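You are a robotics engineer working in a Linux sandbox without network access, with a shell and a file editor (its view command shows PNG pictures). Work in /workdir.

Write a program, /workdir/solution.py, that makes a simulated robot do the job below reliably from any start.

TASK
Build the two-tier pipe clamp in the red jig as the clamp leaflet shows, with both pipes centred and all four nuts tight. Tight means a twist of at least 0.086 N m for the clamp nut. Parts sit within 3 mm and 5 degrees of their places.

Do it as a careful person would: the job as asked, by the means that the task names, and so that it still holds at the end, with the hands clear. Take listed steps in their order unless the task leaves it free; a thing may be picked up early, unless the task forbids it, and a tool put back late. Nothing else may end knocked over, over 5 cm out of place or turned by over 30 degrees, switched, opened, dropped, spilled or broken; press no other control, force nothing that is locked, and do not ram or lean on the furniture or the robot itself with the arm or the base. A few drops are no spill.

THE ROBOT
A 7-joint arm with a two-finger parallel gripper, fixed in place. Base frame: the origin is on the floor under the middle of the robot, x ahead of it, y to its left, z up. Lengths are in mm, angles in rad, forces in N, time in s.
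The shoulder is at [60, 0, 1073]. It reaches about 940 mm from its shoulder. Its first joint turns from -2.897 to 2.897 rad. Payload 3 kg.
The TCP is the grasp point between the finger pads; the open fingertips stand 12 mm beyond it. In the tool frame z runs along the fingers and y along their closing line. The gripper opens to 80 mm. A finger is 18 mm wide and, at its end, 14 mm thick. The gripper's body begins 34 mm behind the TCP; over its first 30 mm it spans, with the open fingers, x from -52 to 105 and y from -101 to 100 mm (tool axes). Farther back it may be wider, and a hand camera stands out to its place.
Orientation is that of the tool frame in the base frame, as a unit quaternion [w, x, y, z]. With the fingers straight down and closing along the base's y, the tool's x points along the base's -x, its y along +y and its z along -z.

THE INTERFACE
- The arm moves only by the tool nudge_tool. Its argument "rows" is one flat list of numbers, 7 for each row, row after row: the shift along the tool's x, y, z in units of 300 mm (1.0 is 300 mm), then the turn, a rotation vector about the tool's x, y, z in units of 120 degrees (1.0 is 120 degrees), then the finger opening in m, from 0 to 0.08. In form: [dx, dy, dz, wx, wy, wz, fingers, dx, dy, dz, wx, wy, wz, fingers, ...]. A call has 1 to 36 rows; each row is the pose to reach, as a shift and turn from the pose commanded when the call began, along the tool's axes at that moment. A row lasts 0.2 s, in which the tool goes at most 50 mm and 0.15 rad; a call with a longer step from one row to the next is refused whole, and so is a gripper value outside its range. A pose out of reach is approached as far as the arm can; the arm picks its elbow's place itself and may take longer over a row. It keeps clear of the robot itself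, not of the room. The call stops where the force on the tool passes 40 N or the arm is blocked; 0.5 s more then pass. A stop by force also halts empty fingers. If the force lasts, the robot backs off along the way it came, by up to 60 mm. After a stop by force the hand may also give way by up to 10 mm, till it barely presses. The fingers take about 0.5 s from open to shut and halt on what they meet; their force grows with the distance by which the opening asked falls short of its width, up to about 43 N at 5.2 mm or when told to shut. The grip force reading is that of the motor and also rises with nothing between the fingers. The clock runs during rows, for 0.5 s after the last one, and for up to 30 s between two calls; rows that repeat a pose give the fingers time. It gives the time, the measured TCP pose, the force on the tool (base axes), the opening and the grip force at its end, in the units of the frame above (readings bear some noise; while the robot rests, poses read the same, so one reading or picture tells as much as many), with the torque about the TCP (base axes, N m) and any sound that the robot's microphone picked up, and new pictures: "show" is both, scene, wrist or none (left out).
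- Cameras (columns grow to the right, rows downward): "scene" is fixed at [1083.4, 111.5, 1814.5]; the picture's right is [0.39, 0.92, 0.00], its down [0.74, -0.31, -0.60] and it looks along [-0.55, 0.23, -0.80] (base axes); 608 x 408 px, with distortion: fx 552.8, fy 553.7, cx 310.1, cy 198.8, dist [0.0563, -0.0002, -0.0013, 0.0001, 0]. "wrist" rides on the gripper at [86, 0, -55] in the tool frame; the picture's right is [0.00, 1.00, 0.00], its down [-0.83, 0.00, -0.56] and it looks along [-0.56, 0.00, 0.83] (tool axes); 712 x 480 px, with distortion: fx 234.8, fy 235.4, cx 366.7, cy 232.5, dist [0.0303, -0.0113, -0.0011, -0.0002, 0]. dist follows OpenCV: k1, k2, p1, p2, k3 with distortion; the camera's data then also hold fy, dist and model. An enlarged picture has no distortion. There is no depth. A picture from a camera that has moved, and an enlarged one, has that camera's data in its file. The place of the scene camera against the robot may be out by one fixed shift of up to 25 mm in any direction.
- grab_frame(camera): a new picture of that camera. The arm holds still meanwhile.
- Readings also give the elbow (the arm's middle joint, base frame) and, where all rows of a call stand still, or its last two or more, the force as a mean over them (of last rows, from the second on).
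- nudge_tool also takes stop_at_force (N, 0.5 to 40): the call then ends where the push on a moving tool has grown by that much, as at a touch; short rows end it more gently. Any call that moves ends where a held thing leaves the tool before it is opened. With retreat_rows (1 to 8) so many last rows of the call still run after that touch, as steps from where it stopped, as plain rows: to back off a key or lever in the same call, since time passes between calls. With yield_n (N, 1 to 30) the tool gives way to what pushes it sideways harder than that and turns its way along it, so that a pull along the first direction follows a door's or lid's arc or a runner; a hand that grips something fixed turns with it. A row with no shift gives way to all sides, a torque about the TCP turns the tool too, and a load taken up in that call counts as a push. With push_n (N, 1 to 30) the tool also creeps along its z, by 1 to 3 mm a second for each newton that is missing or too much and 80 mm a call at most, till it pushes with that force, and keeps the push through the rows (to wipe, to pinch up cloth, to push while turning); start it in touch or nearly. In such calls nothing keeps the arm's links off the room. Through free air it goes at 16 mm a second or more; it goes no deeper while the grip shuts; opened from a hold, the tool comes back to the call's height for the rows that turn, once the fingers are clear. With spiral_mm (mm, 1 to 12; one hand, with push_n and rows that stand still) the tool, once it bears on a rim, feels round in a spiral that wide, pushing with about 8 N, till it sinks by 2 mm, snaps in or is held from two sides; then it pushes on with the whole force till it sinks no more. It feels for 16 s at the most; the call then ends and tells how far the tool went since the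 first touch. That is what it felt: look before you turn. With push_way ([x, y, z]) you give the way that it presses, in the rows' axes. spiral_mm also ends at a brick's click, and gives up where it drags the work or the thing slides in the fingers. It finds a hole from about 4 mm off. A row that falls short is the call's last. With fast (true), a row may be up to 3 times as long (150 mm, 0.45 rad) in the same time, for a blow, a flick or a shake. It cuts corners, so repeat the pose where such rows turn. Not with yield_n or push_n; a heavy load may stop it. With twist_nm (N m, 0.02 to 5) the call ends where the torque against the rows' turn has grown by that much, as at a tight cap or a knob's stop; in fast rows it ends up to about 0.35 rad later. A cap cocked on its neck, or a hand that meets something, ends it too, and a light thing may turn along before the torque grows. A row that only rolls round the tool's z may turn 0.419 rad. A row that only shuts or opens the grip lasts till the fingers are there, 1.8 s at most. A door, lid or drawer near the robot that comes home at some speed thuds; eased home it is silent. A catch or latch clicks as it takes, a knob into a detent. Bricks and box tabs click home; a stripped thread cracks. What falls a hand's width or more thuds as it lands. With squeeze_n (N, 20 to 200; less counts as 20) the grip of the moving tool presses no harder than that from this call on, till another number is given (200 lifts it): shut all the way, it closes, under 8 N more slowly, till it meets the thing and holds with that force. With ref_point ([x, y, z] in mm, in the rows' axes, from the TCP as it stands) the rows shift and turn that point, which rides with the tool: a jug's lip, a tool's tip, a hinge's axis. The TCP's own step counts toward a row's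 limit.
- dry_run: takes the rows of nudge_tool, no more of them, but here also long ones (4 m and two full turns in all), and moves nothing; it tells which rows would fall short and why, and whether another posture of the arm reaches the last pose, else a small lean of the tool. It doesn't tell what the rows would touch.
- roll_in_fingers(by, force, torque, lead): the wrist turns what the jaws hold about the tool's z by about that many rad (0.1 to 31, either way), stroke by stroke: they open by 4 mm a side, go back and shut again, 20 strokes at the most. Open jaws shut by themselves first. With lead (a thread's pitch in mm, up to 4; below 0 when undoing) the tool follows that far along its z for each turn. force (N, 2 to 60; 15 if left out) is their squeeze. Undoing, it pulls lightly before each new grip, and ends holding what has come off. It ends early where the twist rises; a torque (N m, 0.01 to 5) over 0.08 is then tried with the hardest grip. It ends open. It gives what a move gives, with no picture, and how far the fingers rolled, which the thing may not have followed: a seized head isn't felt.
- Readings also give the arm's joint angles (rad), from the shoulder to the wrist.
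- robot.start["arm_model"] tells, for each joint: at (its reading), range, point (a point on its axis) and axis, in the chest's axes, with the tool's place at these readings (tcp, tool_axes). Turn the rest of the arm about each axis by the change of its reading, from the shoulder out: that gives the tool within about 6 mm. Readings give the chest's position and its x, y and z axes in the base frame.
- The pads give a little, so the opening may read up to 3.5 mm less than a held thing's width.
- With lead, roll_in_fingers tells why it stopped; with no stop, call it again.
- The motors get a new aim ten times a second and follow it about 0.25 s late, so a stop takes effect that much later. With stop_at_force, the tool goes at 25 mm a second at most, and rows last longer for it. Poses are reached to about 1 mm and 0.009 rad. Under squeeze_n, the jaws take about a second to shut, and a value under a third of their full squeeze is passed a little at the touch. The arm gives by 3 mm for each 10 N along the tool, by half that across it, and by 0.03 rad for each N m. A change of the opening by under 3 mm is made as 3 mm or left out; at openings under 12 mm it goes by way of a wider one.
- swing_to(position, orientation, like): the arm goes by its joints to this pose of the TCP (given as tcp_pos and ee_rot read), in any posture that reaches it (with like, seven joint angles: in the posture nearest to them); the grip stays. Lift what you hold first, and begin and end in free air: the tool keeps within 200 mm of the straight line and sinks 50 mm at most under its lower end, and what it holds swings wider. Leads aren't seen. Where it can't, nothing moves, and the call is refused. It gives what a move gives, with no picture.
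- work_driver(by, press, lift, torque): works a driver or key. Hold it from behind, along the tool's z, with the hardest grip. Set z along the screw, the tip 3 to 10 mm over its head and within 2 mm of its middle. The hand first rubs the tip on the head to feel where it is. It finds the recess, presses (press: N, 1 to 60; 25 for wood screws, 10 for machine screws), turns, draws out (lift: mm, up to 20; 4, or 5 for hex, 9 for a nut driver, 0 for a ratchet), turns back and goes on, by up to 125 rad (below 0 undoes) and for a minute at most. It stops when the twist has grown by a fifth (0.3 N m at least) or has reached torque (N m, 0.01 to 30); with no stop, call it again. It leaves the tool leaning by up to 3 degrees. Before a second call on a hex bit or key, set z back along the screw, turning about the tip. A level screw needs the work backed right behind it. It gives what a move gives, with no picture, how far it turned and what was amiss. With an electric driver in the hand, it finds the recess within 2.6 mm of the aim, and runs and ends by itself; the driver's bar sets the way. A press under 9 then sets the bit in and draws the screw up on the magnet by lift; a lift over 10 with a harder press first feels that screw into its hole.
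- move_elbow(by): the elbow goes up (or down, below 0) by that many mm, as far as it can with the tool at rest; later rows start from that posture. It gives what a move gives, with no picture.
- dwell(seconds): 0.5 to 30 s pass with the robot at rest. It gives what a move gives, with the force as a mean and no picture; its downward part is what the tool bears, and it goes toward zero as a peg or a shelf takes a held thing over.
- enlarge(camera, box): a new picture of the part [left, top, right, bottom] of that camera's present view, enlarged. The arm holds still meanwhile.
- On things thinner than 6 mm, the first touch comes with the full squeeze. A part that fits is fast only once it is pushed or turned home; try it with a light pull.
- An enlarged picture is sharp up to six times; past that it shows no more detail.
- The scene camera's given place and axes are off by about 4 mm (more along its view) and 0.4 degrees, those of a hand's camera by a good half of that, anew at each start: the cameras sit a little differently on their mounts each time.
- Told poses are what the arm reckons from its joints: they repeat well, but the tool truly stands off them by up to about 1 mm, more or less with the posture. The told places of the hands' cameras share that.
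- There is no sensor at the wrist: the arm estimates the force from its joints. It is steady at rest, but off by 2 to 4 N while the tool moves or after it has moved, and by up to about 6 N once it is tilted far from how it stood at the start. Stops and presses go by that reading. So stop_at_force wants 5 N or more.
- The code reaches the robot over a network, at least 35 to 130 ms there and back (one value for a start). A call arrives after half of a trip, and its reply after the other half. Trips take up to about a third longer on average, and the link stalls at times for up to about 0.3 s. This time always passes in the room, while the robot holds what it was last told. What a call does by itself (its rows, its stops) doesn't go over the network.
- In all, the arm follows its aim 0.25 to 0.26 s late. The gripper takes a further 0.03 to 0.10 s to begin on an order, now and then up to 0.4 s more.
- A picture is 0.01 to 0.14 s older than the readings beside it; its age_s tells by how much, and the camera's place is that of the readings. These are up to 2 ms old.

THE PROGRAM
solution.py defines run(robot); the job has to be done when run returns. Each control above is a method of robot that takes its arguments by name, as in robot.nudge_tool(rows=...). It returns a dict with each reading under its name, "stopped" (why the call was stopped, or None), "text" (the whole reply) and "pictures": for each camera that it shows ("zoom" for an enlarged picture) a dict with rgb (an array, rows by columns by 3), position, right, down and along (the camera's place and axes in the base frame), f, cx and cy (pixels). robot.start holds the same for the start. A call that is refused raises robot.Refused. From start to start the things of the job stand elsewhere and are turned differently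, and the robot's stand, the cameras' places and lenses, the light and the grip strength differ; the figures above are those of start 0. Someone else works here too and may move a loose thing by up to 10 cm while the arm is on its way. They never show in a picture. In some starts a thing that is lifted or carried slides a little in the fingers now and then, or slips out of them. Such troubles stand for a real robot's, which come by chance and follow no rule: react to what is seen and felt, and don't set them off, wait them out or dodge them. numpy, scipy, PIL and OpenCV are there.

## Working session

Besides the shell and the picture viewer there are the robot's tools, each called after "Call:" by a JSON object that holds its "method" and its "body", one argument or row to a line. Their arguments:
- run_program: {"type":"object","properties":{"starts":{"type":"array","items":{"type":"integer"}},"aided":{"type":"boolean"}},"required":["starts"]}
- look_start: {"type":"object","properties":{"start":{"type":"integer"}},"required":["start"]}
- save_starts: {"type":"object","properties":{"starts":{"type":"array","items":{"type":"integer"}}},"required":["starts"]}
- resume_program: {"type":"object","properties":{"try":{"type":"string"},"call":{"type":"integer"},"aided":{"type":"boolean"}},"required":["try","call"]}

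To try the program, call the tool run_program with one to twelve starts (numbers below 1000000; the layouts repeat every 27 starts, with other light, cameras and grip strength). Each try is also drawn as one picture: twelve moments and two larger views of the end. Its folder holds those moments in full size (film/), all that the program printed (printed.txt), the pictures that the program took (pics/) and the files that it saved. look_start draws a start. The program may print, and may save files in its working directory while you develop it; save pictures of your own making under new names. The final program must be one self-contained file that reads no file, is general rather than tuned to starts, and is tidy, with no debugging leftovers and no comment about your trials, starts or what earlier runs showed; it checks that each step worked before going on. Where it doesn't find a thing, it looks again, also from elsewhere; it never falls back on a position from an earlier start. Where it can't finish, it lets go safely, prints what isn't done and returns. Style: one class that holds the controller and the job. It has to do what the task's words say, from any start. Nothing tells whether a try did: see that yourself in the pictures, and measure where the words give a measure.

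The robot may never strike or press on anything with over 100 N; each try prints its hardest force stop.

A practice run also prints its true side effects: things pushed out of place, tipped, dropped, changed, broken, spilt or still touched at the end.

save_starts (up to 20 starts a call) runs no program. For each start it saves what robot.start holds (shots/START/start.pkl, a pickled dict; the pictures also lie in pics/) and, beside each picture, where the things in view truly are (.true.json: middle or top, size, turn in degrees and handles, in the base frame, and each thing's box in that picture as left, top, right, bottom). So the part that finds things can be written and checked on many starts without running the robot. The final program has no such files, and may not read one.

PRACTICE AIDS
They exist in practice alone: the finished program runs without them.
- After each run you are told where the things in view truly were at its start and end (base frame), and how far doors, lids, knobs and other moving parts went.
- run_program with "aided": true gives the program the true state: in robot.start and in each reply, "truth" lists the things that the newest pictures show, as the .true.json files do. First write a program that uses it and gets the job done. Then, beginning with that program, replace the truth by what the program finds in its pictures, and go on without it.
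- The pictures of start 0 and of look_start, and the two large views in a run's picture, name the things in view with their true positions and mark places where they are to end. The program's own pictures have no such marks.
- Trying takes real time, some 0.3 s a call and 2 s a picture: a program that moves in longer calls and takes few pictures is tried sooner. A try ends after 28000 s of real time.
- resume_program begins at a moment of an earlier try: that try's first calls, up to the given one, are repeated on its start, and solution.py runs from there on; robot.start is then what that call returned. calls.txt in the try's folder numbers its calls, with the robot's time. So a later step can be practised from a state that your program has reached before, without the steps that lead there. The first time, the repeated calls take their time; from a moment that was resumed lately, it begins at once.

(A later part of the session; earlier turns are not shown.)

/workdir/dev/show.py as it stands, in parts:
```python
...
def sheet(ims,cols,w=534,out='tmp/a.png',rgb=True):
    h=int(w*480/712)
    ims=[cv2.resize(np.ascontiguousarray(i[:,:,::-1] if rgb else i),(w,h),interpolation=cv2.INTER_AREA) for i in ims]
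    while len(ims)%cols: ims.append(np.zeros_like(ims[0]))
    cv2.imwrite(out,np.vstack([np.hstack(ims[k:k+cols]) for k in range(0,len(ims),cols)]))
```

```bash
cd /workdir && ls -la --time-style=full-iso runs/012_start*/data.pkl && df -h . | tail -1 && free -g && nproc
```

```text
-rw-r--r-- 1 agent agent 14387841 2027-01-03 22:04:17.510414749 +0000 runs/012_start0/data.pkl
-rw-r--r-- 1 agent agent 14387855 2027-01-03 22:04:40.082415574 +0000 runs/012_start1/data.pkl
-rw-r--r-- 1 agent agent 14387855 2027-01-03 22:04:38.538415517 +0000 runs/012_start10/data.pkl
-rw-r--r-- 1 agent agent 14387855 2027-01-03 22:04:27.286415106 +0000 runs/012_start11/data.pkl
-rw-r--r-- 1 agent agent 14387855 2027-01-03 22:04:14.110414624 +0000 runs/012_start2/data.pkl
-rw-r--r-- 1 agent agent 14387855 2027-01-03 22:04:27.078415098 +0000 runs/012_start3/data.pkl
-rw-r--r-- 1 agent agent 14387855 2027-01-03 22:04:38.746415525 +0000 runs/012_start4/data.pkl
-rw-r--r-- 1 agent agent 14387855 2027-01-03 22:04:38.014415498 +0000 runs/012_start5/data.pkl
-rw-r--r-- 1 agent agent 14387855 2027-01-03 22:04:15.886414689 +0000 runs/012_start6/data.pkl
-rw-r--r-- 1 agent agent 14387855 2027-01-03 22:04:27.267419554 +0000 runs/012_start7/data.pkl
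-rw-r--r-- 1 agent agent 14387855 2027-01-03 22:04:26.346415072 +0000 runs/012_start8/data.pkl
-rw-r--r-- 1 agent agent 14387855 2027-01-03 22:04:14.586414642 +0000 runs/012_start9/data.pkl
/dev/vda        252G  2.1G   80G   3% /
               total        used        free      shared  buff/cache   available
Mem:               3           0           3           0           0           3
Swap:              0           0           0
2
```

Call:
{"method": "run_program", "body": {
  "starts": [12,13,14,15,16,17,18,19,20,21,22,23],
  "aided": true
}}

```text
start 12: the program ran to its end; ended at 32 s after 26 calls; force stops 0; side effects: none; picture: runs/013_start12/film.png
truly, at the start (base frame, mm): red clamp jig middle [243.0, 614.0, 760.0], turned -1.0 degrees; stud plate middle [245.0, 724.0, 807.0], turned -1.0 degrees; green half shell middle [72.0, 510.0, 759.0], turned -4.0 degrees; green half shell middle [-133.0, 552.0, 750.0], turned -169.0 degrees; thick steel pipe middle [241.0, 499.0, 761.0], turned -91.0 degrees; green half shell middle [-14.0, 508.0, 759.0], turned -1.0 degrees; green half shell middle [108.0, 611.0, 759.0], turned -1.0 degrees; gold spacer plate middle [376.0, 502.0, 759.0], turned -1.0 degrees; gold spacer plate middle [436.0, 501.0, 759.0], turned -1.0 degrees; black half shell middle [-18.0, 724.0, 757.0], turned -36.0 degrees; black half shell middle [-32.0, 615.0, 757.0], turned 160.0 degrees; thin steel pipe middle [435.0, 721.0, 758.0], turned 89.0 degrees; black half shell middle [110.0, 716.0, 757.0], turned -1.0 degrees; black half shell middle [50.0, 717.0, 757.0], turned -1.0 degrees; silver cover plate middle [378.0, 602.0, 760.0], turned -1.0 degrees; silver cover plate middle [438.0, 601.0, 760.0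], turned -1.0 degrees
truly, at the end (base frame, mm): red clamp jig middle [243.0, 614.0, 760.0], turned -1.0 degrees; stud plate middle [245.0, 724.0, 807.0], turned -1.0 degrees; green half shell middle [72.0, 510.0, 759.0], turned -4.0 degrees; green half shell middle [-133.0, 552.0, 750.0], turned -169.0 degrees; thick steel pipe middle [241.0, 499.0, 761.0], turned -91.0 degrees; green half shell middle [-14.0, 508.0, 759.0], turned -1.0 degrees; green half shell middle [108.0, 611.0, 759.0], turned -1.0 degrees; gold spacer plate middle [376.0, 502.0, 759.0], turned -1.0 degrees; gold spacer plate middle [436.0, 501.0, 759.0], turned -1.0 degrees; black half shell middle [-18.0, 724.0, 757.0], turned -36.0 degrees; black half shell middle [-32.0, 615.0, 757.0], turned 160.0 degrees; thin steel pipe middle [435.0, 721.0, 758.0], turned 89.0 degrees; black half shell middle [110.0, 716.0, 757.0], turned -1.0 degrees; black half shell middle [50.0, 717.0, 757.0], turned -1.0 degrees; silver cover plate middle [378.0, 602.0, 760.0], turned -1.0 degrees; silver cover plate middle [438.0, 601.0, 760.0], turned -1.0 degrees

start 13: the program ran to its end; ended at 28 s after 25 calls; force stops 0; side effects: none; picture: runs/013_start13/film.png
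truly, at the start (base frame, mm): red clamp jig middle [416.0, 558.0, 760.0], turned -47.0 degrees; stud plate middle [497.0, 632.0, 807.0], turned -47.0 degrees; green half shell middle [225.0, 570.0, 759.0], turned -94.0 degrees; green half shell middle [93.0, 742.0, 750.0], turned -125.0 degrees; thick steel pipe middle [332.0, 480.0, 761.0], turned -138.0 degrees; green half shell middle [162.0, 670.0, 759.0], turned -47.0 degrees; green half shell middle [321.0, 653.0, 759.0], turned -47.0 degrees; gold spacer plate middle [427.0, 384.0, 759.0], turned -47.0 degrees; gold spacer plate middle [468.0, 340.0, 759.0], turned -47.0 degrees; black half shell middle [187.0, 802.0, 748.0], turned 113.0 degrees; black half shell middle [336.0, 837.0, 757.0], turned -16.0 degrees; thin steel pipe middle [626.0, 493.0, 758.0], turned 43.0 degrees; black half shell middle [398.0, 725.0, 757.0], turned -47.0 degrees; black half shell middle [357.0, 769.0, 757.0], turned -47.0 degrees; silver cover plate middle [500.0, 452.0, 760.0], turned -47.0 degrees; silver cover plate middle [541.0, 408.0, 760.0], turned -47.0 degrees
truly, at the end (base frame, mm): red clamp jig middle [416.0, 558.0, 760.0], turned -47.0 degrees; stud plate middle [497.0, 632.0, 807.0], turned -47.0 degrees; green half shell middle [225.0, 570.0, 759.0], turned -94.0 degrees; green half shell middle [93.0, 742.0, 750.0], turned -125.0 degrees; thick steel pipe middle [332.0, 480.0, 761.0], turned -138.0 degrees; green half shell middle [162.0, 670.0, 759.0], turned -47.0 degrees; green half shell middle [321.0, 653.0, 759.0], turned -47.0 degrees; gold spacer plate middle [427.0, 384.0, 759.0], turned -47.0 degrees; gold spacer plate middle [468.0, 340.0, 759.0], turned -47.0 degrees; black half shell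 middle [187.0, 802.0, 748.0], turned 113.0 degrees; black half shell middle [336.0, 837.0, 757.0], turned -16.0 degrees; thin steel pipe middle [626.0, 493.0, 758.0], turned 43.0 degrees; black half shell middle [398.0, 725.0, 757.0], turned -47.0 degrees; black half shell middle [357.0, 769.0, 757.0], turned -47.0 degrees; silver cover plate middle [500.0, 452.0, 760.0], turned -47.0 degrees; silver cover plate middle [541.0, 408.0, 760.0], turned -47.0 degrees

start 14: the program ran to its end; ended at 31 s after 26 calls; force stops 0; side effects: none; picture: runs/013_start14/film.png
truly, at the start (base frame, mm): red clamp jig middle [306.0, 437.0, 760.0], turned -4.0 degrees; stud plate middle [313.0, 547.0, 807.0], turned -4.0 degrees; green half shell middle [163.0, 337.0, 759.0], turned -4.0 degrees; green half shell middle [103.0, 341.0, 759.0], turned -4.0 degrees; thick steel pipe middle [298.0, 323.0, 761.0], turned -94.0 degrees; green half shell middle [44.0, 346.0, 759.0], turned -4.0 degrees; green half shell middle [171.0, 442.0, 759.0], turned -4.0 degrees; gold spacer plate middle [433.0, 318.0, 759.0], turned -4.0 degrees; gold spacer plate middle [493.0, 314.0, 759.0], turned -4.0 degrees; black half shell middle [37.0, 514.0, 757.0], turned -142.0 degrees; black half shell middle [-38.0, 402.0, 748.0], turned -27.0 degrees; thin steel pipe middle [503.0, 534.0, 758.0], turned 86.0 degrees; black half shell middle [178.0, 547.0, 757.0], turned -4.0 degrees; black half shell middle [118.0, 551.0, 757.0], turned -4.0 degrees; silver cover plate middle [440.0, 418.0, 760.0], turned -4.0 degrees; silver cover plate middle [500.0, 414.0, 760.0], turned -4.0 degrees
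truly, at the end (base frame, mm): red clamp jig middle [306.0, 437.0, 760.0], turned -4.0 degrees; stud plate middle [313.0, 547.0, 807.0], turned -4.0 degrees; green half shell middle [163.0, 337.0, 759.0], turned -4.0 degrees; green half shell middle [103.0, 341.0, 759.0], turned -4.0 degrees; thick steel pipe middle [298.0, 323.0, 761.0], turned -94.0 degrees; green half shell middle [44.0, 346.0, 759.0], turned -4.0 degrees; green half shell middle [171.0, 442.0, 759.0], turned -4.0 degrees; gold spacer plate middle [433.0, 318.0, 759.0], turned -4.0 degrees; gold spacer plate middle [493.0, 314.0, 759.0], turned -4.0 degrees; black half shell middle [37.0, 514.0, 757.0], turned -142.0 degrees; black half shell middle [-38.0, 402.0, 748.0], turned -27.0 degrees; thin steel pipe middle [503.0, 534.0, 758.0], turned 86.0 degrees; black half shell middle [178.0, 547.0, 757.0], turned -4.0 degrees; black half shell middle [118.0, 551.0, 757.0], turned -4.0 degrees; silver cover plate middle [440.0, 418.0, 760.0], turned -4.0 degrees; silver cover plate middle [500.0, 414.0, 760.0], turned -4.0 degrees

start 15: the program ran to its end; ended at 32 s after 26 calls; force stops 0; side effects: none; picture: runs/013_start15/film.png
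truly, at the start (base frame, mm): red clamp jig middle [303.0, 559.0, 760.0], turned 4.0 degrees; stud plate middle [296.0, 669.0, 807.0], turned 4.0 degrees; green half shell middle [289.0, 387.0, 756.0], turned 117.0 degrees; green half shell middle [-33.0, 518.0, 750.0], turned -2.0 degrees; thick steel pipe middle [311.0, 445.0, 761.0], turned -87.0 degrees; green half shell middle [56.0, 433.0, 759.0], turned 4.0 degrees; green half shell middle [169.0, 546.0, 759.0], turned 4.0 degrees; gold spacer plate middle [445.0, 458.0, 759.0], turned 4.0 degrees; gold spacer plate middle [505.0, 462.0, 759.0], turned 4.0 degrees; black half shell middle [-31.0, 626.0, 748.0], turned 106.0 degrees; black half shell middle [103.0, 541.0, 757.0], turned 115.0 degrees; thin steel pipe middle [485.0, 682.0, 758.0], turned 94.0 degrees; black half shell middle [162.0, 650.0, 757.0], turned 4.0 degrees; black half shell middle [102.0, 646.0, 757.0], turned 4.0 degrees; silver cover plate middle [438.0, 558.0, 760.0], turned 4.0 degrees; silver cover plate middle [498.0, 562.0, 760.0], turned 4.0 degrees
truly, at the end (base frame, mm): red clamp jig middle [303.0, 559.0, 760.0], turned 4.0 degrees; stud plate middle [296.0, 669.0, 807.0], turned 4.0 degrees; green half shell middle [289.0, 387.0, 756.0], turned 117.0 degrees; green half shell middle [-33.0, 518.0, 750.0], turned -2.0 degrees; thick steel pipe middle [311.0, 445.0, 761.0], turned -87.0 degrees; green half shell middle [56.0, 433.0, 759.0], turned 4.0 degrees; green half shell middle [169.0, 546.0, 759.0], turned 4.0 degrees; gold spacer plate middle [445.0, 458.0, 759.0], turned 4.0 degrees; gold spacer plate middle [505.0, 462.0, 759.0], turned 4.0 degrees; black half shell middle [-31.0, 626.0, 748.0], turned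 106.0 degrees; black half shell middle [103.0, 541.0, 757.0], turned 115.0 degrees; thin steel pipe middle [485.0, 682.0, 758.0], turned 94.0 degrees; black half shell middle [162.0, 650.0, 757.0], turned 4.0 degrees; black half shell middle [102.0, 646.0, 757.0], turned 4.0 degrees; silver cover plate middle [438.0, 558.0, 760.0], turned 4.0 degrees; silver cover plate middle [498.0, 562.0, 760.0], turned 4.0 degrees

start 16: the program ran to its end; ended at 30 s after 26 calls; force stops 0; side effects: none; picture: runs/013_start16/film.png
truly, at the start (base frame, mm): red clamp jig middle [276.0, 478.0, 760.0], turned -2.0 degrees; stud plate middle [280.0, 588.0, 807.0], turned -2.0 degrees; green half shell middle [168.0, 307.0, 755.0], turned -110.0 degrees; green half shell middle [82.0, 321.0, 758.0], turned 30.0 degrees; thick steel pipe middle [271.0, 364.0, 761.0], turned -93.0 degrees; green half shell middle [16.0, 379.0, 759.0], turned -2.0 degrees; green half shell middle [141.0, 479.0, 759.0], turned -2.0 degrees; gold spacer plate middle [406.0, 363.0, 759.0], turned -2.0 degrees; gold spacer plate middle [466.0, 360.0, 759.0], turned -2.0 degrees; black half shell middle [-81.0, 647.0, 748.0], turned 146.0 degrees; black half shell middle [-17.0, 458.0, 757.0], turned 70.0 degrees; thin steel pipe middle [470.0, 580.0, 758.0], turned 88.0 degrees; black half shell middle [145.0, 584.0, 757.0], turned -2.0 degrees; black half shell middle [85.0, 587.0, 757.0], turned -2.0 degrees; silver cover plate middle [410.0, 463.0, 760.0], turned -2.0 degrees; silver cover plate middle [470.0, 460.0, 760.0], turned -2.0 degrees
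truly, at the end (base frame, mm): red clamp jig middle [276.0, 478.0, 760.0], turned -2.0 degrees; stud plate middle [280.0, 588.0, 807.0], turned -2.0 degrees; green half shell middle [168.0, 307.0, 755.0], turned -110.0 degrees; green half shell middle [82.0, 321.0, 758.0], turned 30.0 degrees; thick steel pipe middle [271.0, 364.0, 761.0], turned -93.0 degrees; green half shell middle [16.0, 379.0, 759.0], turned -2.0 degrees; green half shell middle [141.0, 479.0, 759.0], turned -2.0 degrees; gold spacer plate middle [406.0, 363.0, 759.0], turned -2.0 degrees; gold spacer plate middle [466.0, 360.0, 759.0], turned -2.0 degrees; black half shell middle [-81.0, 647.0, 748.0], turned 146.0 degrees; black half shell middle [-17.0, 458.0, 757.0], turned 70.0 degrees; thin steel pipe middle [470.0, 580.0, 758.0], turned 88.0 degrees; black half shell middle [145.0, 584.0, 757.0], turned -2.0 degrees; black half shell middle [85.0, 587.0, 757.0], turned -2.0 degrees; silver cover plate middle [410.0, 463.0, 760.0], turned -2.0 degrees; silver cover plate middle [470.0, 460.0, 760.0], turned -2.0 degrees

start 17: the program ran to its end; ended at 32 s after 26 calls; force stops 0; side effects: none; picture: runs/013_start17/film.png
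truly, at the start (base frame, mm): red clamp jig middle [385.0, 492.0, 760.0], turned -47.0 degrees; stud plate middle [466.0, 566.0, 807.0], turned -47.0 degrees; green half shell middle [212.0, 516.0, 759.0], turned -47.0 degrees; green half shell middle [149.0, 532.0, 759.0], turned 141.0 degrees; thick steel pipe middle [301.0, 413.0, 761.0], turned -138.0 degrees; green half shell middle [131.0, 604.0, 759.0], turned -47.0 degrees; green half shell middle [290.0, 587.0, 759.0], turned -47.0 degrees; gold spacer plate middle [396.0, 318.0, 759.0], turned -47.0 degrees; gold spacer plate middle [437.0, 274.0, 759.0], turned -47.0 degrees; black half shell middle [288.0, 778.0, 757.0], turned 176.0 degrees; black half shell middle [137.0, 698.0, 752.0], turned 161.0 degrees; thin steel pipe middle [595.0, 427.0, 758.0], turned 43.0 degrees; black half shell middle [367.0, 659.0, 757.0], turned -47.0 degrees; black half shell middle [326.0, 703.0, 757.0], turned -47.0 degrees; silver cover plate middle [469.0, 386.0, 760.0], turned -47.0 degrees; silver cover plate middle [510.0, 342.0, 760.0], turned -47.0 degrees
truly, at the end (base frame, mm): red clamp jig middle [385.0, 492.0, 760.0], turned -47.0 degrees; stud plate middle [466.0, 566.0, 807.0], turned -47.0 degrees; green half shell middle [212.0, 516.0, 759.0], turned -47.0 degrees; green half shell middle [149.0, 532.0, 759.0], turned 141.0 degrees; thick steel pipe middle [301.0, 413.0, 761.0], turned -138.0 degrees; green half shell middle [131.0, 604.0, 759.0], turned -47.0 degrees; green half shell middle [290.0, 587.0, 759.0], turned -47.0 degrees; gold spacer plate middle [396.0, 318.0, 759.0], turned -47.0 degrees; gold spacer plate middle [437.0, 274.0, 759.0], turned -47.0 degrees; black half shell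 middle [288.0, 778.0, 757.0], turned 176.0 degrees; black half shell middle [137.0, 698.0, 752.0], turned 161.0 degrees; thin steel pipe middle [595.0, 427.0, 758.0], turned 43.0 degrees; black half shell middle [367.0, 659.0, 757.0], turned -47.0 degrees; black half shell middle [326.0, 703.0, 757.0], turned -47.0 degrees; silver cover plate middle [469.0, 386.0, 760.0], turned -47.0 degrees; silver cover plate middle [510.0, 342.0, 760.0], turned -47.0 degrees

start 18: the program ran to its end; ended at 33 s after 26 calls; force stops 0; side effects: none; picture: runs/013_start18/film.png
truly, at the start (base frame, mm): red clamp jig middle [376.0, 610.0, 760.0], turned -1.0 degrees; stud plate middle [379.0, 720.0, 807.0], turned -1.0 degrees; green half shell middle [238.0, 503.0, 759.0], turned -1.0 degrees; green half shell middle [14.0, 519.0, 750.0], turned 54.0 degrees; thick steel pipe middle [373.0, 495.0, 761.0], turned -92.0 degrees; green half shell middle [118.0, 506.0, 759.0], turned -1.0 degrees; green half shell middle [241.0, 608.0, 759.0], turned -1.0 degrees; gold spacer plate middle [508.0, 496.0, 759.0], turned -1.0 degrees; gold spacer plate middle [568.0, 495.0, 759.0], turned -1.0 degrees; black half shell middle [101.0, 739.0, 757.0], turned -44.0 degrees; black half shell middle [165.0, 595.0, 757.0], turned -160.0 degrees; thin steel pipe middle [569.0, 715.0, 758.0], turned 89.0 degrees; black half shell middle [244.0, 713.0, 757.0], turned -1.0 degrees; black half shell middle [184.0, 715.0, 757.0], turned -1.0 degrees; silver cover plate middle [511.0, 596.0, 760.0], turned -1.0 degrees; silver cover plate middle [571.0, 595.0, 760.0], turned -1.0 degrees
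truly, at the end (base frame, mm): red clamp jig middle [376.0, 610.0, 760.0], turned -1.0 degrees; stud plate middle [379.0, 720.0, 807.0], turned -1.0 degrees; green half shell middle [238.0, 503.0, 759.0], turned -1.0 degrees; green half shell middle [14.0, 519.0, 750.0], turned 54.0 degrees; thick steel pipe middle [373.0, 495.0, 761.0], turned -92.0 degrees; green half shell middle [118.0, 506.0, 759.0], turned -1.0 degrees; green half shell middle [241.0, 608.0, 759.0], turned -1.0 degrees; gold spacer plate middle [508.0, 496.0, 759.0], turned -1.0 degrees; gold spacer plate middle [568.0, 495.0, 759.0], turned -1.0 degrees; black half shell middle [101.0, 739.0, 757.0], turned -44.0 degrees; black half shell middle [165.0, 595.0, 757.0], turned -160.0 degrees; thin steel pipe middle [569.0, 715.0, 758.0], turned 89.0 degrees; black half shell middle [244.0, 713.0, 757.0], turned -1.0 degrees; black half shell middle [184.0, 715.0, 757.0], turned -1.0 degrees; silver cover plate middle [511.0, 596.0, 760.0], turned -1.0 degrees; silver cover plate middle [571.0, 595.0, 760.0], turned -1.0 degrees

start 19: the program ran to its end; ended at 31 s after 26 calls; force stops 0; side effects: none; picture: runs/013_start19/film.png
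truly, at the start (base frame, mm): red clamp jig middle [156.0, 531.0, 760.0], turned -5.0 degrees; stud plate middle [166.0, 641.0, 807.0], turned -5.0 degrees; green half shell middle [9.0, 382.0, 759.0], turned 17.0 degrees; green half shell middle [-49.0, 439.0, 759.0], turned -5.0 degrees; thick steel pipe middle [145.0, 417.0, 761.0], turned -96.0 degrees; green half shell middle [-108.0, 445.0, 759.0], turned -5.0 degrees; green half shell middle [21.0, 538.0, 759.0], turned -5.0 degrees; gold spacer plate middle [280.0, 409.0, 759.0], turned -5.0 degrees; gold spacer plate middle [340.0, 404.0, 759.0], turned -5.0 degrees; black half shell middle [-39.0, 544.0, 757.0], turned -5.0 degrees; black half shell middle [-193.0, 462.0, 748.0], turned 119.0 degrees; thin steel pipe middle [355.0, 623.0, 758.0], turned 85.0 degrees; black half shell middle [30.0, 643.0, 757.0], turned -5.0 degrees; black half shell middle [-30.0, 649.0, 757.0], turned -5.0 degrees; silver cover plate middle [289.0, 509.0, 760.0], turned -5.0 degrees; silver cover plate middle [349.0, 503.0, 760.0], turned -5.0 degrees
truly, at the end (base frame, mm): red clamp jig middle [156.0, 531.0, 760.0], turned -5.0 degrees; stud plate middle [166.0, 641.0, 807.0], turned -5.0 degrees; green half shell middle [9.0, 382.0, 759.0], turned 17.0 degrees; green half shell middle [-49.0, 439.0, 759.0], turned -5.0 degrees; thick steel pipe middle [145.0, 417.0, 761.0], turned -96.0 degrees; green half shell middle [-108.0, 445.0, 759.0], turned -5.0 degrees; green half shell middle [21.0, 538.0, 759.0], turned -5.0 degrees; gold spacer plate middle [280.0, 409.0, 759.0], turned -5.0 degrees; gold spacer plate middle [340.0, 404.0, 759.0], turned -5.0 degrees; black half shell middle [-39.0, 544.0, 757.0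], turned -5.0 degrees; black half shell middle [-193.0, 462.0, 748.0], turned 119.0 degrees; thin steel pipe middle [355.0, 623.0, 758.0], turned 85.0 degrees; black half shell middle [30.0, 643.0, 757.0], turned -5.0 degrees; black half shell middle [-30.0, 649.0, 757.0], turned -5.0 degrees; silver cover plate middle [289.0, 509.0, 760.0], turned -5.0 degrees; silver cover plate middle [349.0, 503.0, 760.0], turned -5.0 degrees

start 20: the program ran to its end; ended at 36 s after 26 calls; force stops 0; side effects: none; picture: runs/013_start20/film.png
truly, at the start (base frame, mm): red clamp jig middle [441.0, 425.0, 760.0], turned -4.0 degrees; stud plate middle [449.0, 535.0, 807.0], turned -4.0 degrees; green half shell middle [308.0, 266.0, 757.0], turned 105.0 degrees; green half shell middle [247.0, 340.0, 759.0], turned -87.0 degrees; thick steel pipe middle [433.0, 311.0, 761.0], turned -95.0 degrees; green half shell middle [179.0, 334.0, 759.0], turned -4.0 degrees; green half shell middle [306.0, 430.0, 759.0], turned -4.0 degrees; gold spacer plate middle [568.0, 306.0, 759.0], turned -4.0 degrees; gold spacer plate middle [628.0, 301.0, 759.0], turned -4.0 degrees; black half shell middle [72.0, 309.0, 748.0], turned -127.0 degrees; black half shell middle [207.0, 601.0, 757.0], turned 159.0 degrees; thin steel pipe middle [639.0, 521.0, 758.0], turned 86.0 degrees; black half shell middle [314.0, 535.0, 757.0], turned -4.0 degrees; black half shell middle [254.0, 539.0, 757.0], turned -4.0 degrees; silver cover plate middle [575.0, 406.0, 760.0], turned -4.0 degrees; silver cover plate middle [635.0, 401.0, 760.0], turned -4.0 degrees
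truly, at the end (base frame, mm): red clamp jig middle [441.0, 425.0, 760.0], turned -4.0 degrees; stud plate middle [449.0, 535.0, 807.0], turned -4.0 degrees; green half shell middle [308.0, 266.0, 757.0], turned 105.0 degrees; green half shell middle [247.0, 340.0, 759.0], turned -87.0 degrees; thick steel pipe middle [433.0, 311.0, 761.0], turned -95.0 degrees; green half shell middle [179.0, 334.0, 759.0], turned -4.0 degrees; green half shell middle [306.0, 430.0, 759.0], turned -4.0 degrees; gold spacer plate middle [568.0, 306.0, 759.0], turned -4.0 degrees; gold spacer plate middle [628.0, 301.0, 759.0], turned -4.0 degrees; black half shell middle [72.0, 309.0, 748.0], turned -127.0 degrees; black half shell middle [207.0, 601.0, 757.0], turned 159.0 degrees; thin steel pipe middle [639.0, 521.0, 758.0], turned 86.0 degrees; black half shell middle [314.0, 535.0, 757.0], turned -4.0 degrees; black half shell middle [254.0, 539.0, 757.0], turned -4.0 degrees; silver cover plate middle [575.0, 406.0, 760.0], turned -4.0 degrees; silver cover plate middle [635.0, 401.0, 760.0], turned -4.0 degrees

start 21: the program ran to its end; ended at 27 s after 25 calls; force stops 0; side effects: none; picture: runs/013_start21/film.png
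truly, at the start (base frame, mm): red clamp jig middle [266.0, 494.0, 760.0], turned -47.0 degrees; stud plate middle [346.0, 569.0, 807.0], turned -47.0 degrees; green half shell middle [93.0, 517.0, 759.0], turned -47.0 degrees; green half shell middle [109.0, 617.0, 759.0], turned -36.0 degrees; thick steel pipe middle [182.0, 415.0, 761.0], turned -137.0 degrees; green half shell middle [11.0, 604.0, 759.0], turned -47.0 degrees; green half shell middle [169.0, 589.0, 759.0], turned -47.0 degrees; gold spacer plate middle [278.0, 320.0, 759.0], turned -47.0 degrees; gold spacer plate middle [319.0, 276.0, 759.0], turned -47.0 degrees; black half shell middle [-21.0, 713.0, 748.0], turned 31.0 degrees; black half shell middle [110.0, 718.0, 757.0], turned -55.0 degrees; thin steel pipe middle [476.0, 430.0, 758.0], turned 43.0 degrees; black half shell middle [246.0, 660.0, 757.0], turned -47.0 degrees; black half shell middle [205.0, 704.0, 757.0], turned -47.0 degrees; silver cover plate middle [351.0, 388.0, 760.0], turned -47.0 degrees; silver cover plate middle [392.0, 345.0, 760.0], turned -47.0 degrees
truly, at the end (base frame, mm): red clamp jig middle [266.0, 494.0, 760.0], turned -47.0 degrees; stud plate middle [346.0, 569.0, 807.0], turned -47.0 degrees; green half shell middle [93.0, 517.0, 759.0], turned -47.0 degrees; green half shell middle [109.0, 617.0, 759.0], turned -36.0 degrees; thick steel pipe middle [182.0, 415.0, 761.0], turned -137.0 degrees; green half shell middle [11.0, 604.0, 759.0], turned -47.0 degrees; green half shell middle [169.0, 589.0, 759.0], turned -47.0 degrees; gold spacer plate middle [278.0, 320.0, 759.0], turned -47.0 degrees; gold spacer plate middle [319.0, 276.0, 759.0], turned -47.0 degrees; black half shell middle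 [-21.0, 713.0, 748.0], turned 31.0 degrees; black half shell middle [110.0, 718.0, 757.0], turned -55.0 degrees; thin steel pipe middle [476.0, 430.0, 758.0], turned 43.0 degrees; black half shell middle [246.0, 660.0, 757.0], turned -47.0 degrees; black half shell middle [205.0, 704.0, 757.0], turned -47.0 degrees; silver cover plate middle [351.0, 388.0, 760.0], turned -47.0 degrees; silver cover plate middle [392.0, 345.0, 760.0], turned -47.0 degrees

start 22: the program ran to its end; ended at 32 s after 26 calls; force stops 0; side effects: none; picture: runs/013_start22/film.png
truly, at the start (base frame, mm): red clamp jig middle [286.0, 575.0, 760.0], turned -2.0 degrees; stud plate middle [289.0, 685.0, 807.0], turned -2.0 degrees; green half shell middle [148.0, 469.0, 759.0], turned -2.0 degrees; green half shell middle [88.0, 471.0, 759.0], turned -2.0 degrees; thick steel pipe middle [282.0, 460.0, 761.0], turned -92.0 degrees; green half shell middle [28.0, 473.0, 759.0], turned -2.0 degrees; green half shell middle [151.0, 574.0, 759.0], turned -2.0 degrees; gold spacer plate middle [417.0, 461.0, 759.0], turned -2.0 degrees; gold spacer plate middle [477.0, 459.0, 759.0], turned -2.0 degrees; black half shell middle [9.0, 688.0, 757.0], turned 145.0 degrees; black half shell middle [-78.0, 502.0, 748.0], turned -178.0 degrees; thin steel pipe middle [479.0, 679.0, 758.0], turned 88.0 degrees; black half shell middle [154.0, 679.0, 757.0], turned -2.0 degrees; black half shell middle [94.0, 681.0, 757.0], turned -2.0 degrees; silver cover plate middle [421.0, 561.0, 760.0], turned -2.0 degrees; silver cover plate middle [481.0, 559.0, 760.0], turned -2.0 degrees
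truly, at the end (base frame, mm): red clamp jig middle [286.0, 575.0, 760.0], turned -2.0 degrees; stud plate middle [289.0, 685.0, 807.0], turned -2.0 degrees; green half shell middle [148.0, 469.0, 759.0], turned -2.0 degrees; green half shell middle [88.0, 471.0, 759.0], turned -2.0 degrees; thick steel pipe middle [282.0, 460.0, 761.0], turned -92.0 degrees; green half shell middle [28.0, 473.0, 759.0], turned -2.0 degrees; green half shell middle [151.0, 574.0, 759.0], turned -2.0 degrees; gold spacer plate middle [417.0, 461.0, 759.0], turned -2.0 degrees; gold spacer plate middle [477.0, 459.0, 759.0], turned -2.0 degrees; black half shell middle [9.0, 688.0, 757.0], turned 145.0 degrees; black half shell middle [-78.0, 502.0, 748.0], turned -178.0 degrees; thin steel pipe middle [479.0, 679.0, 758.0], turned 88.0 degrees; black half shell middle [154.0, 679.0, 757.0], turned -2.0 degrees; black half shell middle [94.0, 681.0, 757.0], turned -2.0 degrees; silver cover plate middle [421.0, 561.0, 760.0], turned -2.0 degrees; silver cover plate middle [481.0, 559.0, 760.0], turned -2.0 degrees

start 23: the program ran to its end; ended at 32 s after 26 calls; force stops 0; side effects: none; picture: runs/013_start23/film.png
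truly, at the start (base frame, mm): red clamp jig middle [418.0, 408.0, 760.0], turned -7.0 degrees; stud plate middle [430.0, 518.0, 807.0], turned -7.0 degrees; green half shell middle [271.0, 314.0, 759.0], turned -7.0 degrees; green half shell middle [100.0, 549.0, 750.0], turned -79.0 degrees; thick steel pipe middle [405.0, 294.0, 761.0], turned -97.0 degrees; green half shell middle [152.0, 328.0, 759.0], turned -7.0 degrees; green half shell middle [283.0, 419.0, 759.0], turned -7.0 degrees; gold spacer plate middle [539.0, 284.0, 759.0], turned -7.0 degrees; gold spacer plate middle [599.0, 277.0, 759.0], turned -7.0 degrees; black half shell middle [67.0, 319.0, 748.0], turned -164.0 degrees; black half shell middle [187.0, 452.0, 757.0], turned 88.0 degrees; thin steel pipe middle [619.0, 496.0, 758.0], turned 84.0 degrees; black half shell middle [295.0, 523.0, 757.0], turned -7.0 degrees; black half shell middle [235.0, 530.0, 757.0], turned -7.0 degrees; silver cover plate middle [551.0, 383.0, 760.0], turned -7.0 degrees; silver cover plate middle [610.0, 376.0, 760.0], turned -7.0 degrees
truly, at the end (base frame, mm): red clamp jig middle [418.0, 408.0, 760.0], turned -7.0 degrees; stud plate middle [430.0, 518.0, 807.0], turned -7.0 degrees; green half shell middle [271.0, 314.0, 759.0], turned -7.0 degrees; green half shell middle [100.0, 549.0, 750.0], turned -79.0 degrees; thick steel pipe middle [405.0, 294.0, 761.0], turned -97.0 degrees; green half shell middle [152.0, 328.0, 759.0], turned -7.0 degrees; green half shell middle [283.0, 419.0, 759.0], turned -7.0 degrees; gold spacer plate middle [539.0, 284.0, 759.0], turned -7.0 degrees; gold spacer plate middle [599.0, 277.0, 759.0], turned -7.0 degrees; black half shell middle [67.0, 319.0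, 748.0], turned -164.0 degrees; black half shell middle [187.0, 452.0, 757.0], turned 88.0 degrees; thin steel pipe middle [619.0, 496.0, 758.0], turned 84.0 degrees; black half shell middle [295.0, 523.0, 757.0], turned -7.0 degrees; black half shell middle [235.0, 530.0, 757.0], turned -7.0 degrees; silver cover plate middle [551.0, 383.0, 760.0], turned -7.0 degrees; silver cover plate middle [610.0, 376.0, 760.0], turned -7.0 degrees
```

Call:
{"method": "run_program", "body": {
  "starts": [24,25,26],
  "aided": true
}}

```text
start 24: the program ran to its end; ended at 33 s after 26 calls; force stops 0; side effects: none; picture: runs/014_start24/film.png
truly, at the start (base frame, mm): red clamp jig middle [250.0, 474.0, 760.0], turned 0.0 degrees; stud plate middle [251.0, 584.0, 807.0], turned 0.0 degrees; green half shell middle [133.0, 369.0, 759.0], turned -174.0 degrees; green half shell middle [-29.0, 438.0, 759.0], turned -77.0 degrees; thick steel pipe middle [249.0, 359.0, 761.0], turned -91.0 degrees; green half shell middle [-6.0, 366.0, 759.0], turned 0.0 degrees; green half shell middle [115.0, 470.0, 759.0], turned 0.0 degrees; gold spacer plate middle [384.0, 363.0, 759.0], turned 0.0 degrees; gold spacer plate middle [444.0, 363.0, 759.0], turned 0.0 degrees; black half shell middle [-100.0, 526.0, 748.0], turned 168.0 degrees; black half shell middle [-92.0, 374.0, 748.0], turned -98.0 degrees; thin steel pipe middle [441.0, 583.0, 758.0], turned 90.0 degrees; black half shell middle [115.0, 575.0, 757.0], turned 0.0 degrees; black half shell middle [55.0, 575.0, 757.0], turned 0.0 degrees; silver cover plate middle [385.0, 463.0, 760.0], turned 0.0 degrees; silver cover plate middle [445.0, 463.0, 760.0], turned 0.0 degrees
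truly, at the end (base frame, mm): red clamp jig middle [250.0, 474.0, 760.0], turned 0.0 degrees; stud plate middle [251.0, 584.0, 807.0], turned 0.0 degrees; green half shell middle [133.0, 369.0, 759.0], turned -174.0 degrees; green half shell middle [-29.0, 438.0, 759.0], turned -77.0 degrees; thick steel pipe middle [249.0, 359.0, 761.0], turned -91.0 degrees; green half shell middle [-6.0, 366.0, 759.0], turned 0.0 degrees; green half shell middle [115.0, 470.0, 759.0], turned 0.0 degrees; gold spacer plate middle [384.0, 363.0, 759.0], turned 0.0 degrees; gold spacer plate middle [444.0, 363.0, 759.0], turned 0.0 degrees; black half shell middle [-100.0, 526.0, 748.0], turned 168.0 degrees; black half shell middle [-92.0, 374.0, 748.0], turned -98.0 degrees; thin steel pipe middle [441.0, 583.0, 758.0], turned 90.0 degrees; black half shell middle [115.0, 575.0, 757.0], turned 0.0 degrees; black half shell middle [55.0, 575.0, 757.0], turned 0.0 degrees; silver cover plate middle [385.0, 463.0, 760.0], turned 0.0 degrees; silver cover plate middle [445.0, 463.0, 760.0], turned 0.0 degrees

start 25: the program ran to its end; ended at 31 s after 26 calls; force stops 0; side effects: none; picture: runs/014_start25/film.png
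truly, at the start (base frame, mm): red clamp jig middle [263.0, 610.0, 760.0], turned 6.0 degrees; stud plate middle [252.0, 719.0, 807.0], turned 6.0 degrees; green half shell middle [139.0, 487.0, 759.0], turned 6.0 degrees; green half shell middle [-33.0, 713.0, 759.0], turned -88.0 degrees; thick steel pipe middle [274.0, 495.0, 761.0], turned -85.0 degrees; green half shell middle [20.0, 475.0, 759.0], turned 6.0 degrees; green half shell middle [129.0, 591.0, 759.0], turned 6.0 degrees; gold spacer plate middle [408.0, 514.0, 759.0], turned 6.0 degrees; gold spacer plate middle [468.0, 520.0, 759.0], turned 6.0 degrees; black half shell middle [69.0, 585.0, 757.0], turned 6.0 degrees; black half shell middle [-16.0, 635.0, 757.0], turned -65.0 degrees; thin steel pipe middle [441.0, 738.0, 758.0], turned 96.0 degrees; black half shell middle [118.0, 696.0, 757.0], turned 6.0 degrees; black half shell middle [59.0, 690.0, 757.0], turned 6.0 degrees; silver cover plate middle [398.0, 613.0, 760.0], turned 6.0 degrees; silver cover plate middle [458.0, 619.0, 760.0], turned 6.0 degrees
truly, at the end (base frame, mm): red clamp jig middle [263.0, 610.0, 760.0], turned 6.0 degrees; stud plate middle [252.0, 719.0, 807.0], turned 6.0 degrees; green half shell middle [139.0, 487.0, 759.0], turned 6.0 degrees; green half shell middle [-33.0, 713.0, 759.0], turned -88.0 degrees; thick steel pipe middle [274.0, 495.0, 761.0], turned -85.0 degrees; green half shell middle [20.0, 475.0, 759.0], turned 6.0 degrees; green half shell middle [129.0, 591.0, 759.0], turned 6.0 degrees; gold spacer plate middle [408.0, 514.0, 759.0], turned 6.0 degrees; gold spacer plate middle [468.0, 520.0, 759.0], turned 6.0 degrees; black half shell middle [69.0, 585.0, 757.0], turned 6.0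 degrees; black half shell middle [-16.0, 635.0, 757.0], turned -65.0 degrees; thin steel pipe middle [441.0, 738.0, 758.0], turned 96.0 degrees; black half shell middle [118.0, 696.0, 757.0], turned 6.0 degrees; black half shell middle [59.0, 690.0, 757.0], turned 6.0 degrees; silver cover plate middle [398.0, 613.0, 760.0], turned 6.0 degrees; silver cover plate middle [458.0, 619.0, 760.0], turned 6.0 degrees

start 26: the program ran to its end; ended at 32 s after 26 calls; force stops 0; side effects: none; picture: runs/014_start26/film.png
truly, at the start (base frame, mm): red clamp jig middle [188.0, 566.0, 760.0], turned 5.0 degrees; stud plate middle [179.0, 675.0, 807.0], turned 5.0 degrees; green half shell middle [53.0, 419.0, 759.0], turned -162.0 degrees; green half shell middle [-168.0, 617.0, 750.0], turned 8.0 degrees; thick steel pipe middle [197.0, 451.0, 761.0], turned -86.0 degrees; green half shell middle [-58.0, 436.0, 759.0], turned 5.0 degrees; green half shell middle [53.0, 550.0, 759.0], turned 5.0 degrees; gold spacer plate middle [331.0, 467.0, 759.0], turned 5.0 degrees; gold spacer plate middle [391.0, 471.0, 759.0], turned 5.0 degrees; black half shell middle [-157.0, 472.0, 748.0], turned -152.0 degrees; black half shell middle [-17.0, 551.0, 757.0], turned -128.0 degrees; thin steel pipe middle [368.0, 690.0, 758.0], turned 95.0 degrees; black half shell middle [45.0, 655.0, 757.0], turned 5.0 degrees; black half shell middle [-15.0, 650.0, 757.0], turned 5.0 degrees; silver cover plate middle [323.0, 566.0, 760.0], turned 5.0 degrees; silver cover plate middle [383.0, 571.0, 760.0], turned 5.0 degrees
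truly, at the end (base frame, mm): red clamp jig middle [188.0, 566.0, 760.0], turned 5.0 degrees; stud plate middle [179.0, 675.0, 807.0], turned 5.0 degrees; green half shell middle [53.0, 419.0, 759.0], turned -162.0 degrees; green half shell middle [-168.0, 617.0, 750.0], turned 8.0 degrees; thick steel pipe middle [197.0, 451.0, 761.0], turned -86.0 degrees; green half shell middle [-58.0, 436.0, 759.0], turned 5.0 degrees; green half shell middle [53.0, 550.0, 759.0], turned 5.0 degrees; gold spacer plate middle [331.0, 467.0, 759.0], turned 5.0 degrees; gold spacer plate middle [391.0, 471.0, 759.0], turned 5.0 degrees; black half shell middle [-157.0, 472.0, 748.0], turned -152.0 degrees; black half shell middle [-17.0, 551.0, 757.0], turned -128.0 degrees; thin steel pipe middle [368.0, 690.0, 758.0], turned 95.0 degrees; black half shell middle [45.0, 655.0, 757.0], turned 5.0 degrees; black half shell middle [-15.0, 650.0, 757.0], turned 5.0 degrees; silver cover plate middle [323.0, 566.0, 760.0], turned 5.0 degrees; silver cover plate middle [383.0, 571.0, 760.0], turned 5.0 degrees
```

```bash
cd /workdir && ls -la --time-style=full-iso runs/01[34]_start*/data.pkl | awk '{print $7,$9}'; cat dev/show.py dev/draw.py
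```

```text
22:05:44.382417924 runs/013_start12/data.pkl
22:05:53.558418259 runs/013_start13/data.pkl
22:05:44.766417938 runs/013_start14/data.pkl
22:05:44.290417920 runs/013_start15/data.pkl
22:06:11.074418899 runs/013_start16/data.pkl
22:05:44.154417915 runs/013_start17/data.pkl
22:05:56.654418372 runs/013_start18/data.pkl
22:06:11.422418912 runs/013_start19/data.pkl
22:06:10.794418889 runs/013_start20/data.pkl
22:06:09.864725558 runs/013_start21/data.pkl
22:05:58.154418427 runs/013_start22/data.pkl
22:05:57.582418406 runs/013_start23/data.pkl
22:07:01.554420744 runs/014_start24/data.pkl
22:07:00.366420701 runs/014_start25/data.pkl
22:07:01.262420734 runs/014_start26/data.pkl
import cv2, numpy as np
def sheet(ims,cols,w=534,out='tmp/a.png',rgb=True):
    h=int(w*480/712)
    ims=[cv2.resize(np.ascontiguousarray(i[:,:,::-1] if rgb else i),(w,h),interpolation=cv2.INTER_AREA) for i in ims]
    while len(ims)%cols: ims.append(np.zeros_like(ims[0]))
    cv2.imwrite(out,np.vstack([np.hstack(ims[k:k+cols]) for k in range(0,len(ims),cols)]))
import cv2, numpy as np
def overlay(S,view,items,crop=None,up=1):
    im=np.clip(255*(view.rgb/255.)**0.7,0,255).astype(np.uint8)
    pts=[]
    for shape,frame in items:
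        _,px,n=S.visible_edges(view,shape,frame); pts.append(px)
    allp=np.vstack(pts) if pts else np.zeros((0,2))
    o=np.zeros(2); s=1.
    if crop and len(allp):
        lo,hi=allp.min(0)-crop,allp.max(0)+crop; c=(lo+hi)/2; s=min(712/(hi-lo)[0],480/(hi-lo)[1]); o=c-np.array([356,240])/s
        im=cv2.warpAffine(im,np.array([[s,0,-o[0]*s],[0,s,-o[1]*s]]),(712,480),flags=cv2.INTER_CUBIC)
    im=np.ascontiguousarray(im)
    for k,px in enumerate(pts):
        for p in (px-o)*s: cv2.circle(im,(int(p[0]*16),int(p[1]*16)),16,[(0,255,255),(255,0,255),(255,255,0)][k%3],-1,cv2.LINE_AA,4)
    return im
```

```bash
cd /workdir && mkdir -p data && for i in $(seq 0 26); do d=$(ls -d runs/01[234]_start$i); ln -sf ../$d/data.pkl data/$i.pkl; done
cat > tmp/t.py <<'E'
import sys,pickle; sys.path.insert(0,'dev')
from show import sheet
import numpy as np
d=pickle.load(open(f'data/{sys.argv[1]}.pkl','rb'))
sheet([p['rgb'] for p in d['tiles']+[d['first'],d['finger'],d['cal'][0]]],3,600)
for l in d['log']: print(np.round(l[0]),np.round(l[1],1),round(l[2]),round(l[3],2),l[4],l[5])
print([ (t['name'][:8],np.round(t['centre']).tolist()) for t in d['things'][16:]])
E
python3 tmp/t.py 15
```

```text
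[ 370.  536. 1069.] [-0.9 -0.1  0.9] 577 -2.17 [0.147, 0.389, 0.967, 1.751, -0.11, 1.197, 1.464] None
[303. 559. 930.] [ 0.6 -0.2  0.8] 525 -2.09 [0.408, 0.494, 0.81, 1.957, -0.454, 0.887, 1.597] None
[303. 559. 930.] [ 0.3 -0.1  0.4] 525 -2.09 [0.394, 0.503, 0.829, 1.955, -0.478, 0.894, 1.616] None
[303. 559. 930.] [ 0.2 -0.3  0.5] 525 -0.19 [0.161, 0.705, 1.126, 1.932, -0.764, 1.012, -0.119] None
[303. 559. 930.] [ 0.3 -0.3  0.6] 525 1.71 [0.045, 0.965, 1.342, 1.906, -1.038, 1.197, -1.885] None
[ 12. 583. 978.] [ 0.7 -0.7  0. ] 462 2.34 [0.298, 0.988, 1.55, 2.124, -1.229, 1.098, -2.382] None
[275. 700. 987.] [ 0.7 -0.4  0.1] 657 -0.43 [0.7, 0.901, 0.942, 1.258, -0.794, 1.36, 0.007] None
[502. 663. 963.] [ 0.7 -0.8  0.1] 670 -0.16 [0.525, 0.97, 0.812, 1.169, -0.929, 1.114, -0.216] None
[594. 544. 988.] [ 0.2 -1.1  0.8] 674 0.04 [0.346, 0.923, 0.836, 1.141, -0.843, 1.34, -0.463] None
[306. 525. 978.] [-0.  -0.2  0.1] 548 -0.28 [0.204, 0.581, 1.112, 1.852, -0.613, 1.307, -0.086] None
[ 17. 505. 978.] [-0.  -0.1 -0.2] 483 -0.8 [0.391, 0.424, 1.346, 2.128, -0.421, 1.185, 0.335] None
[]
```

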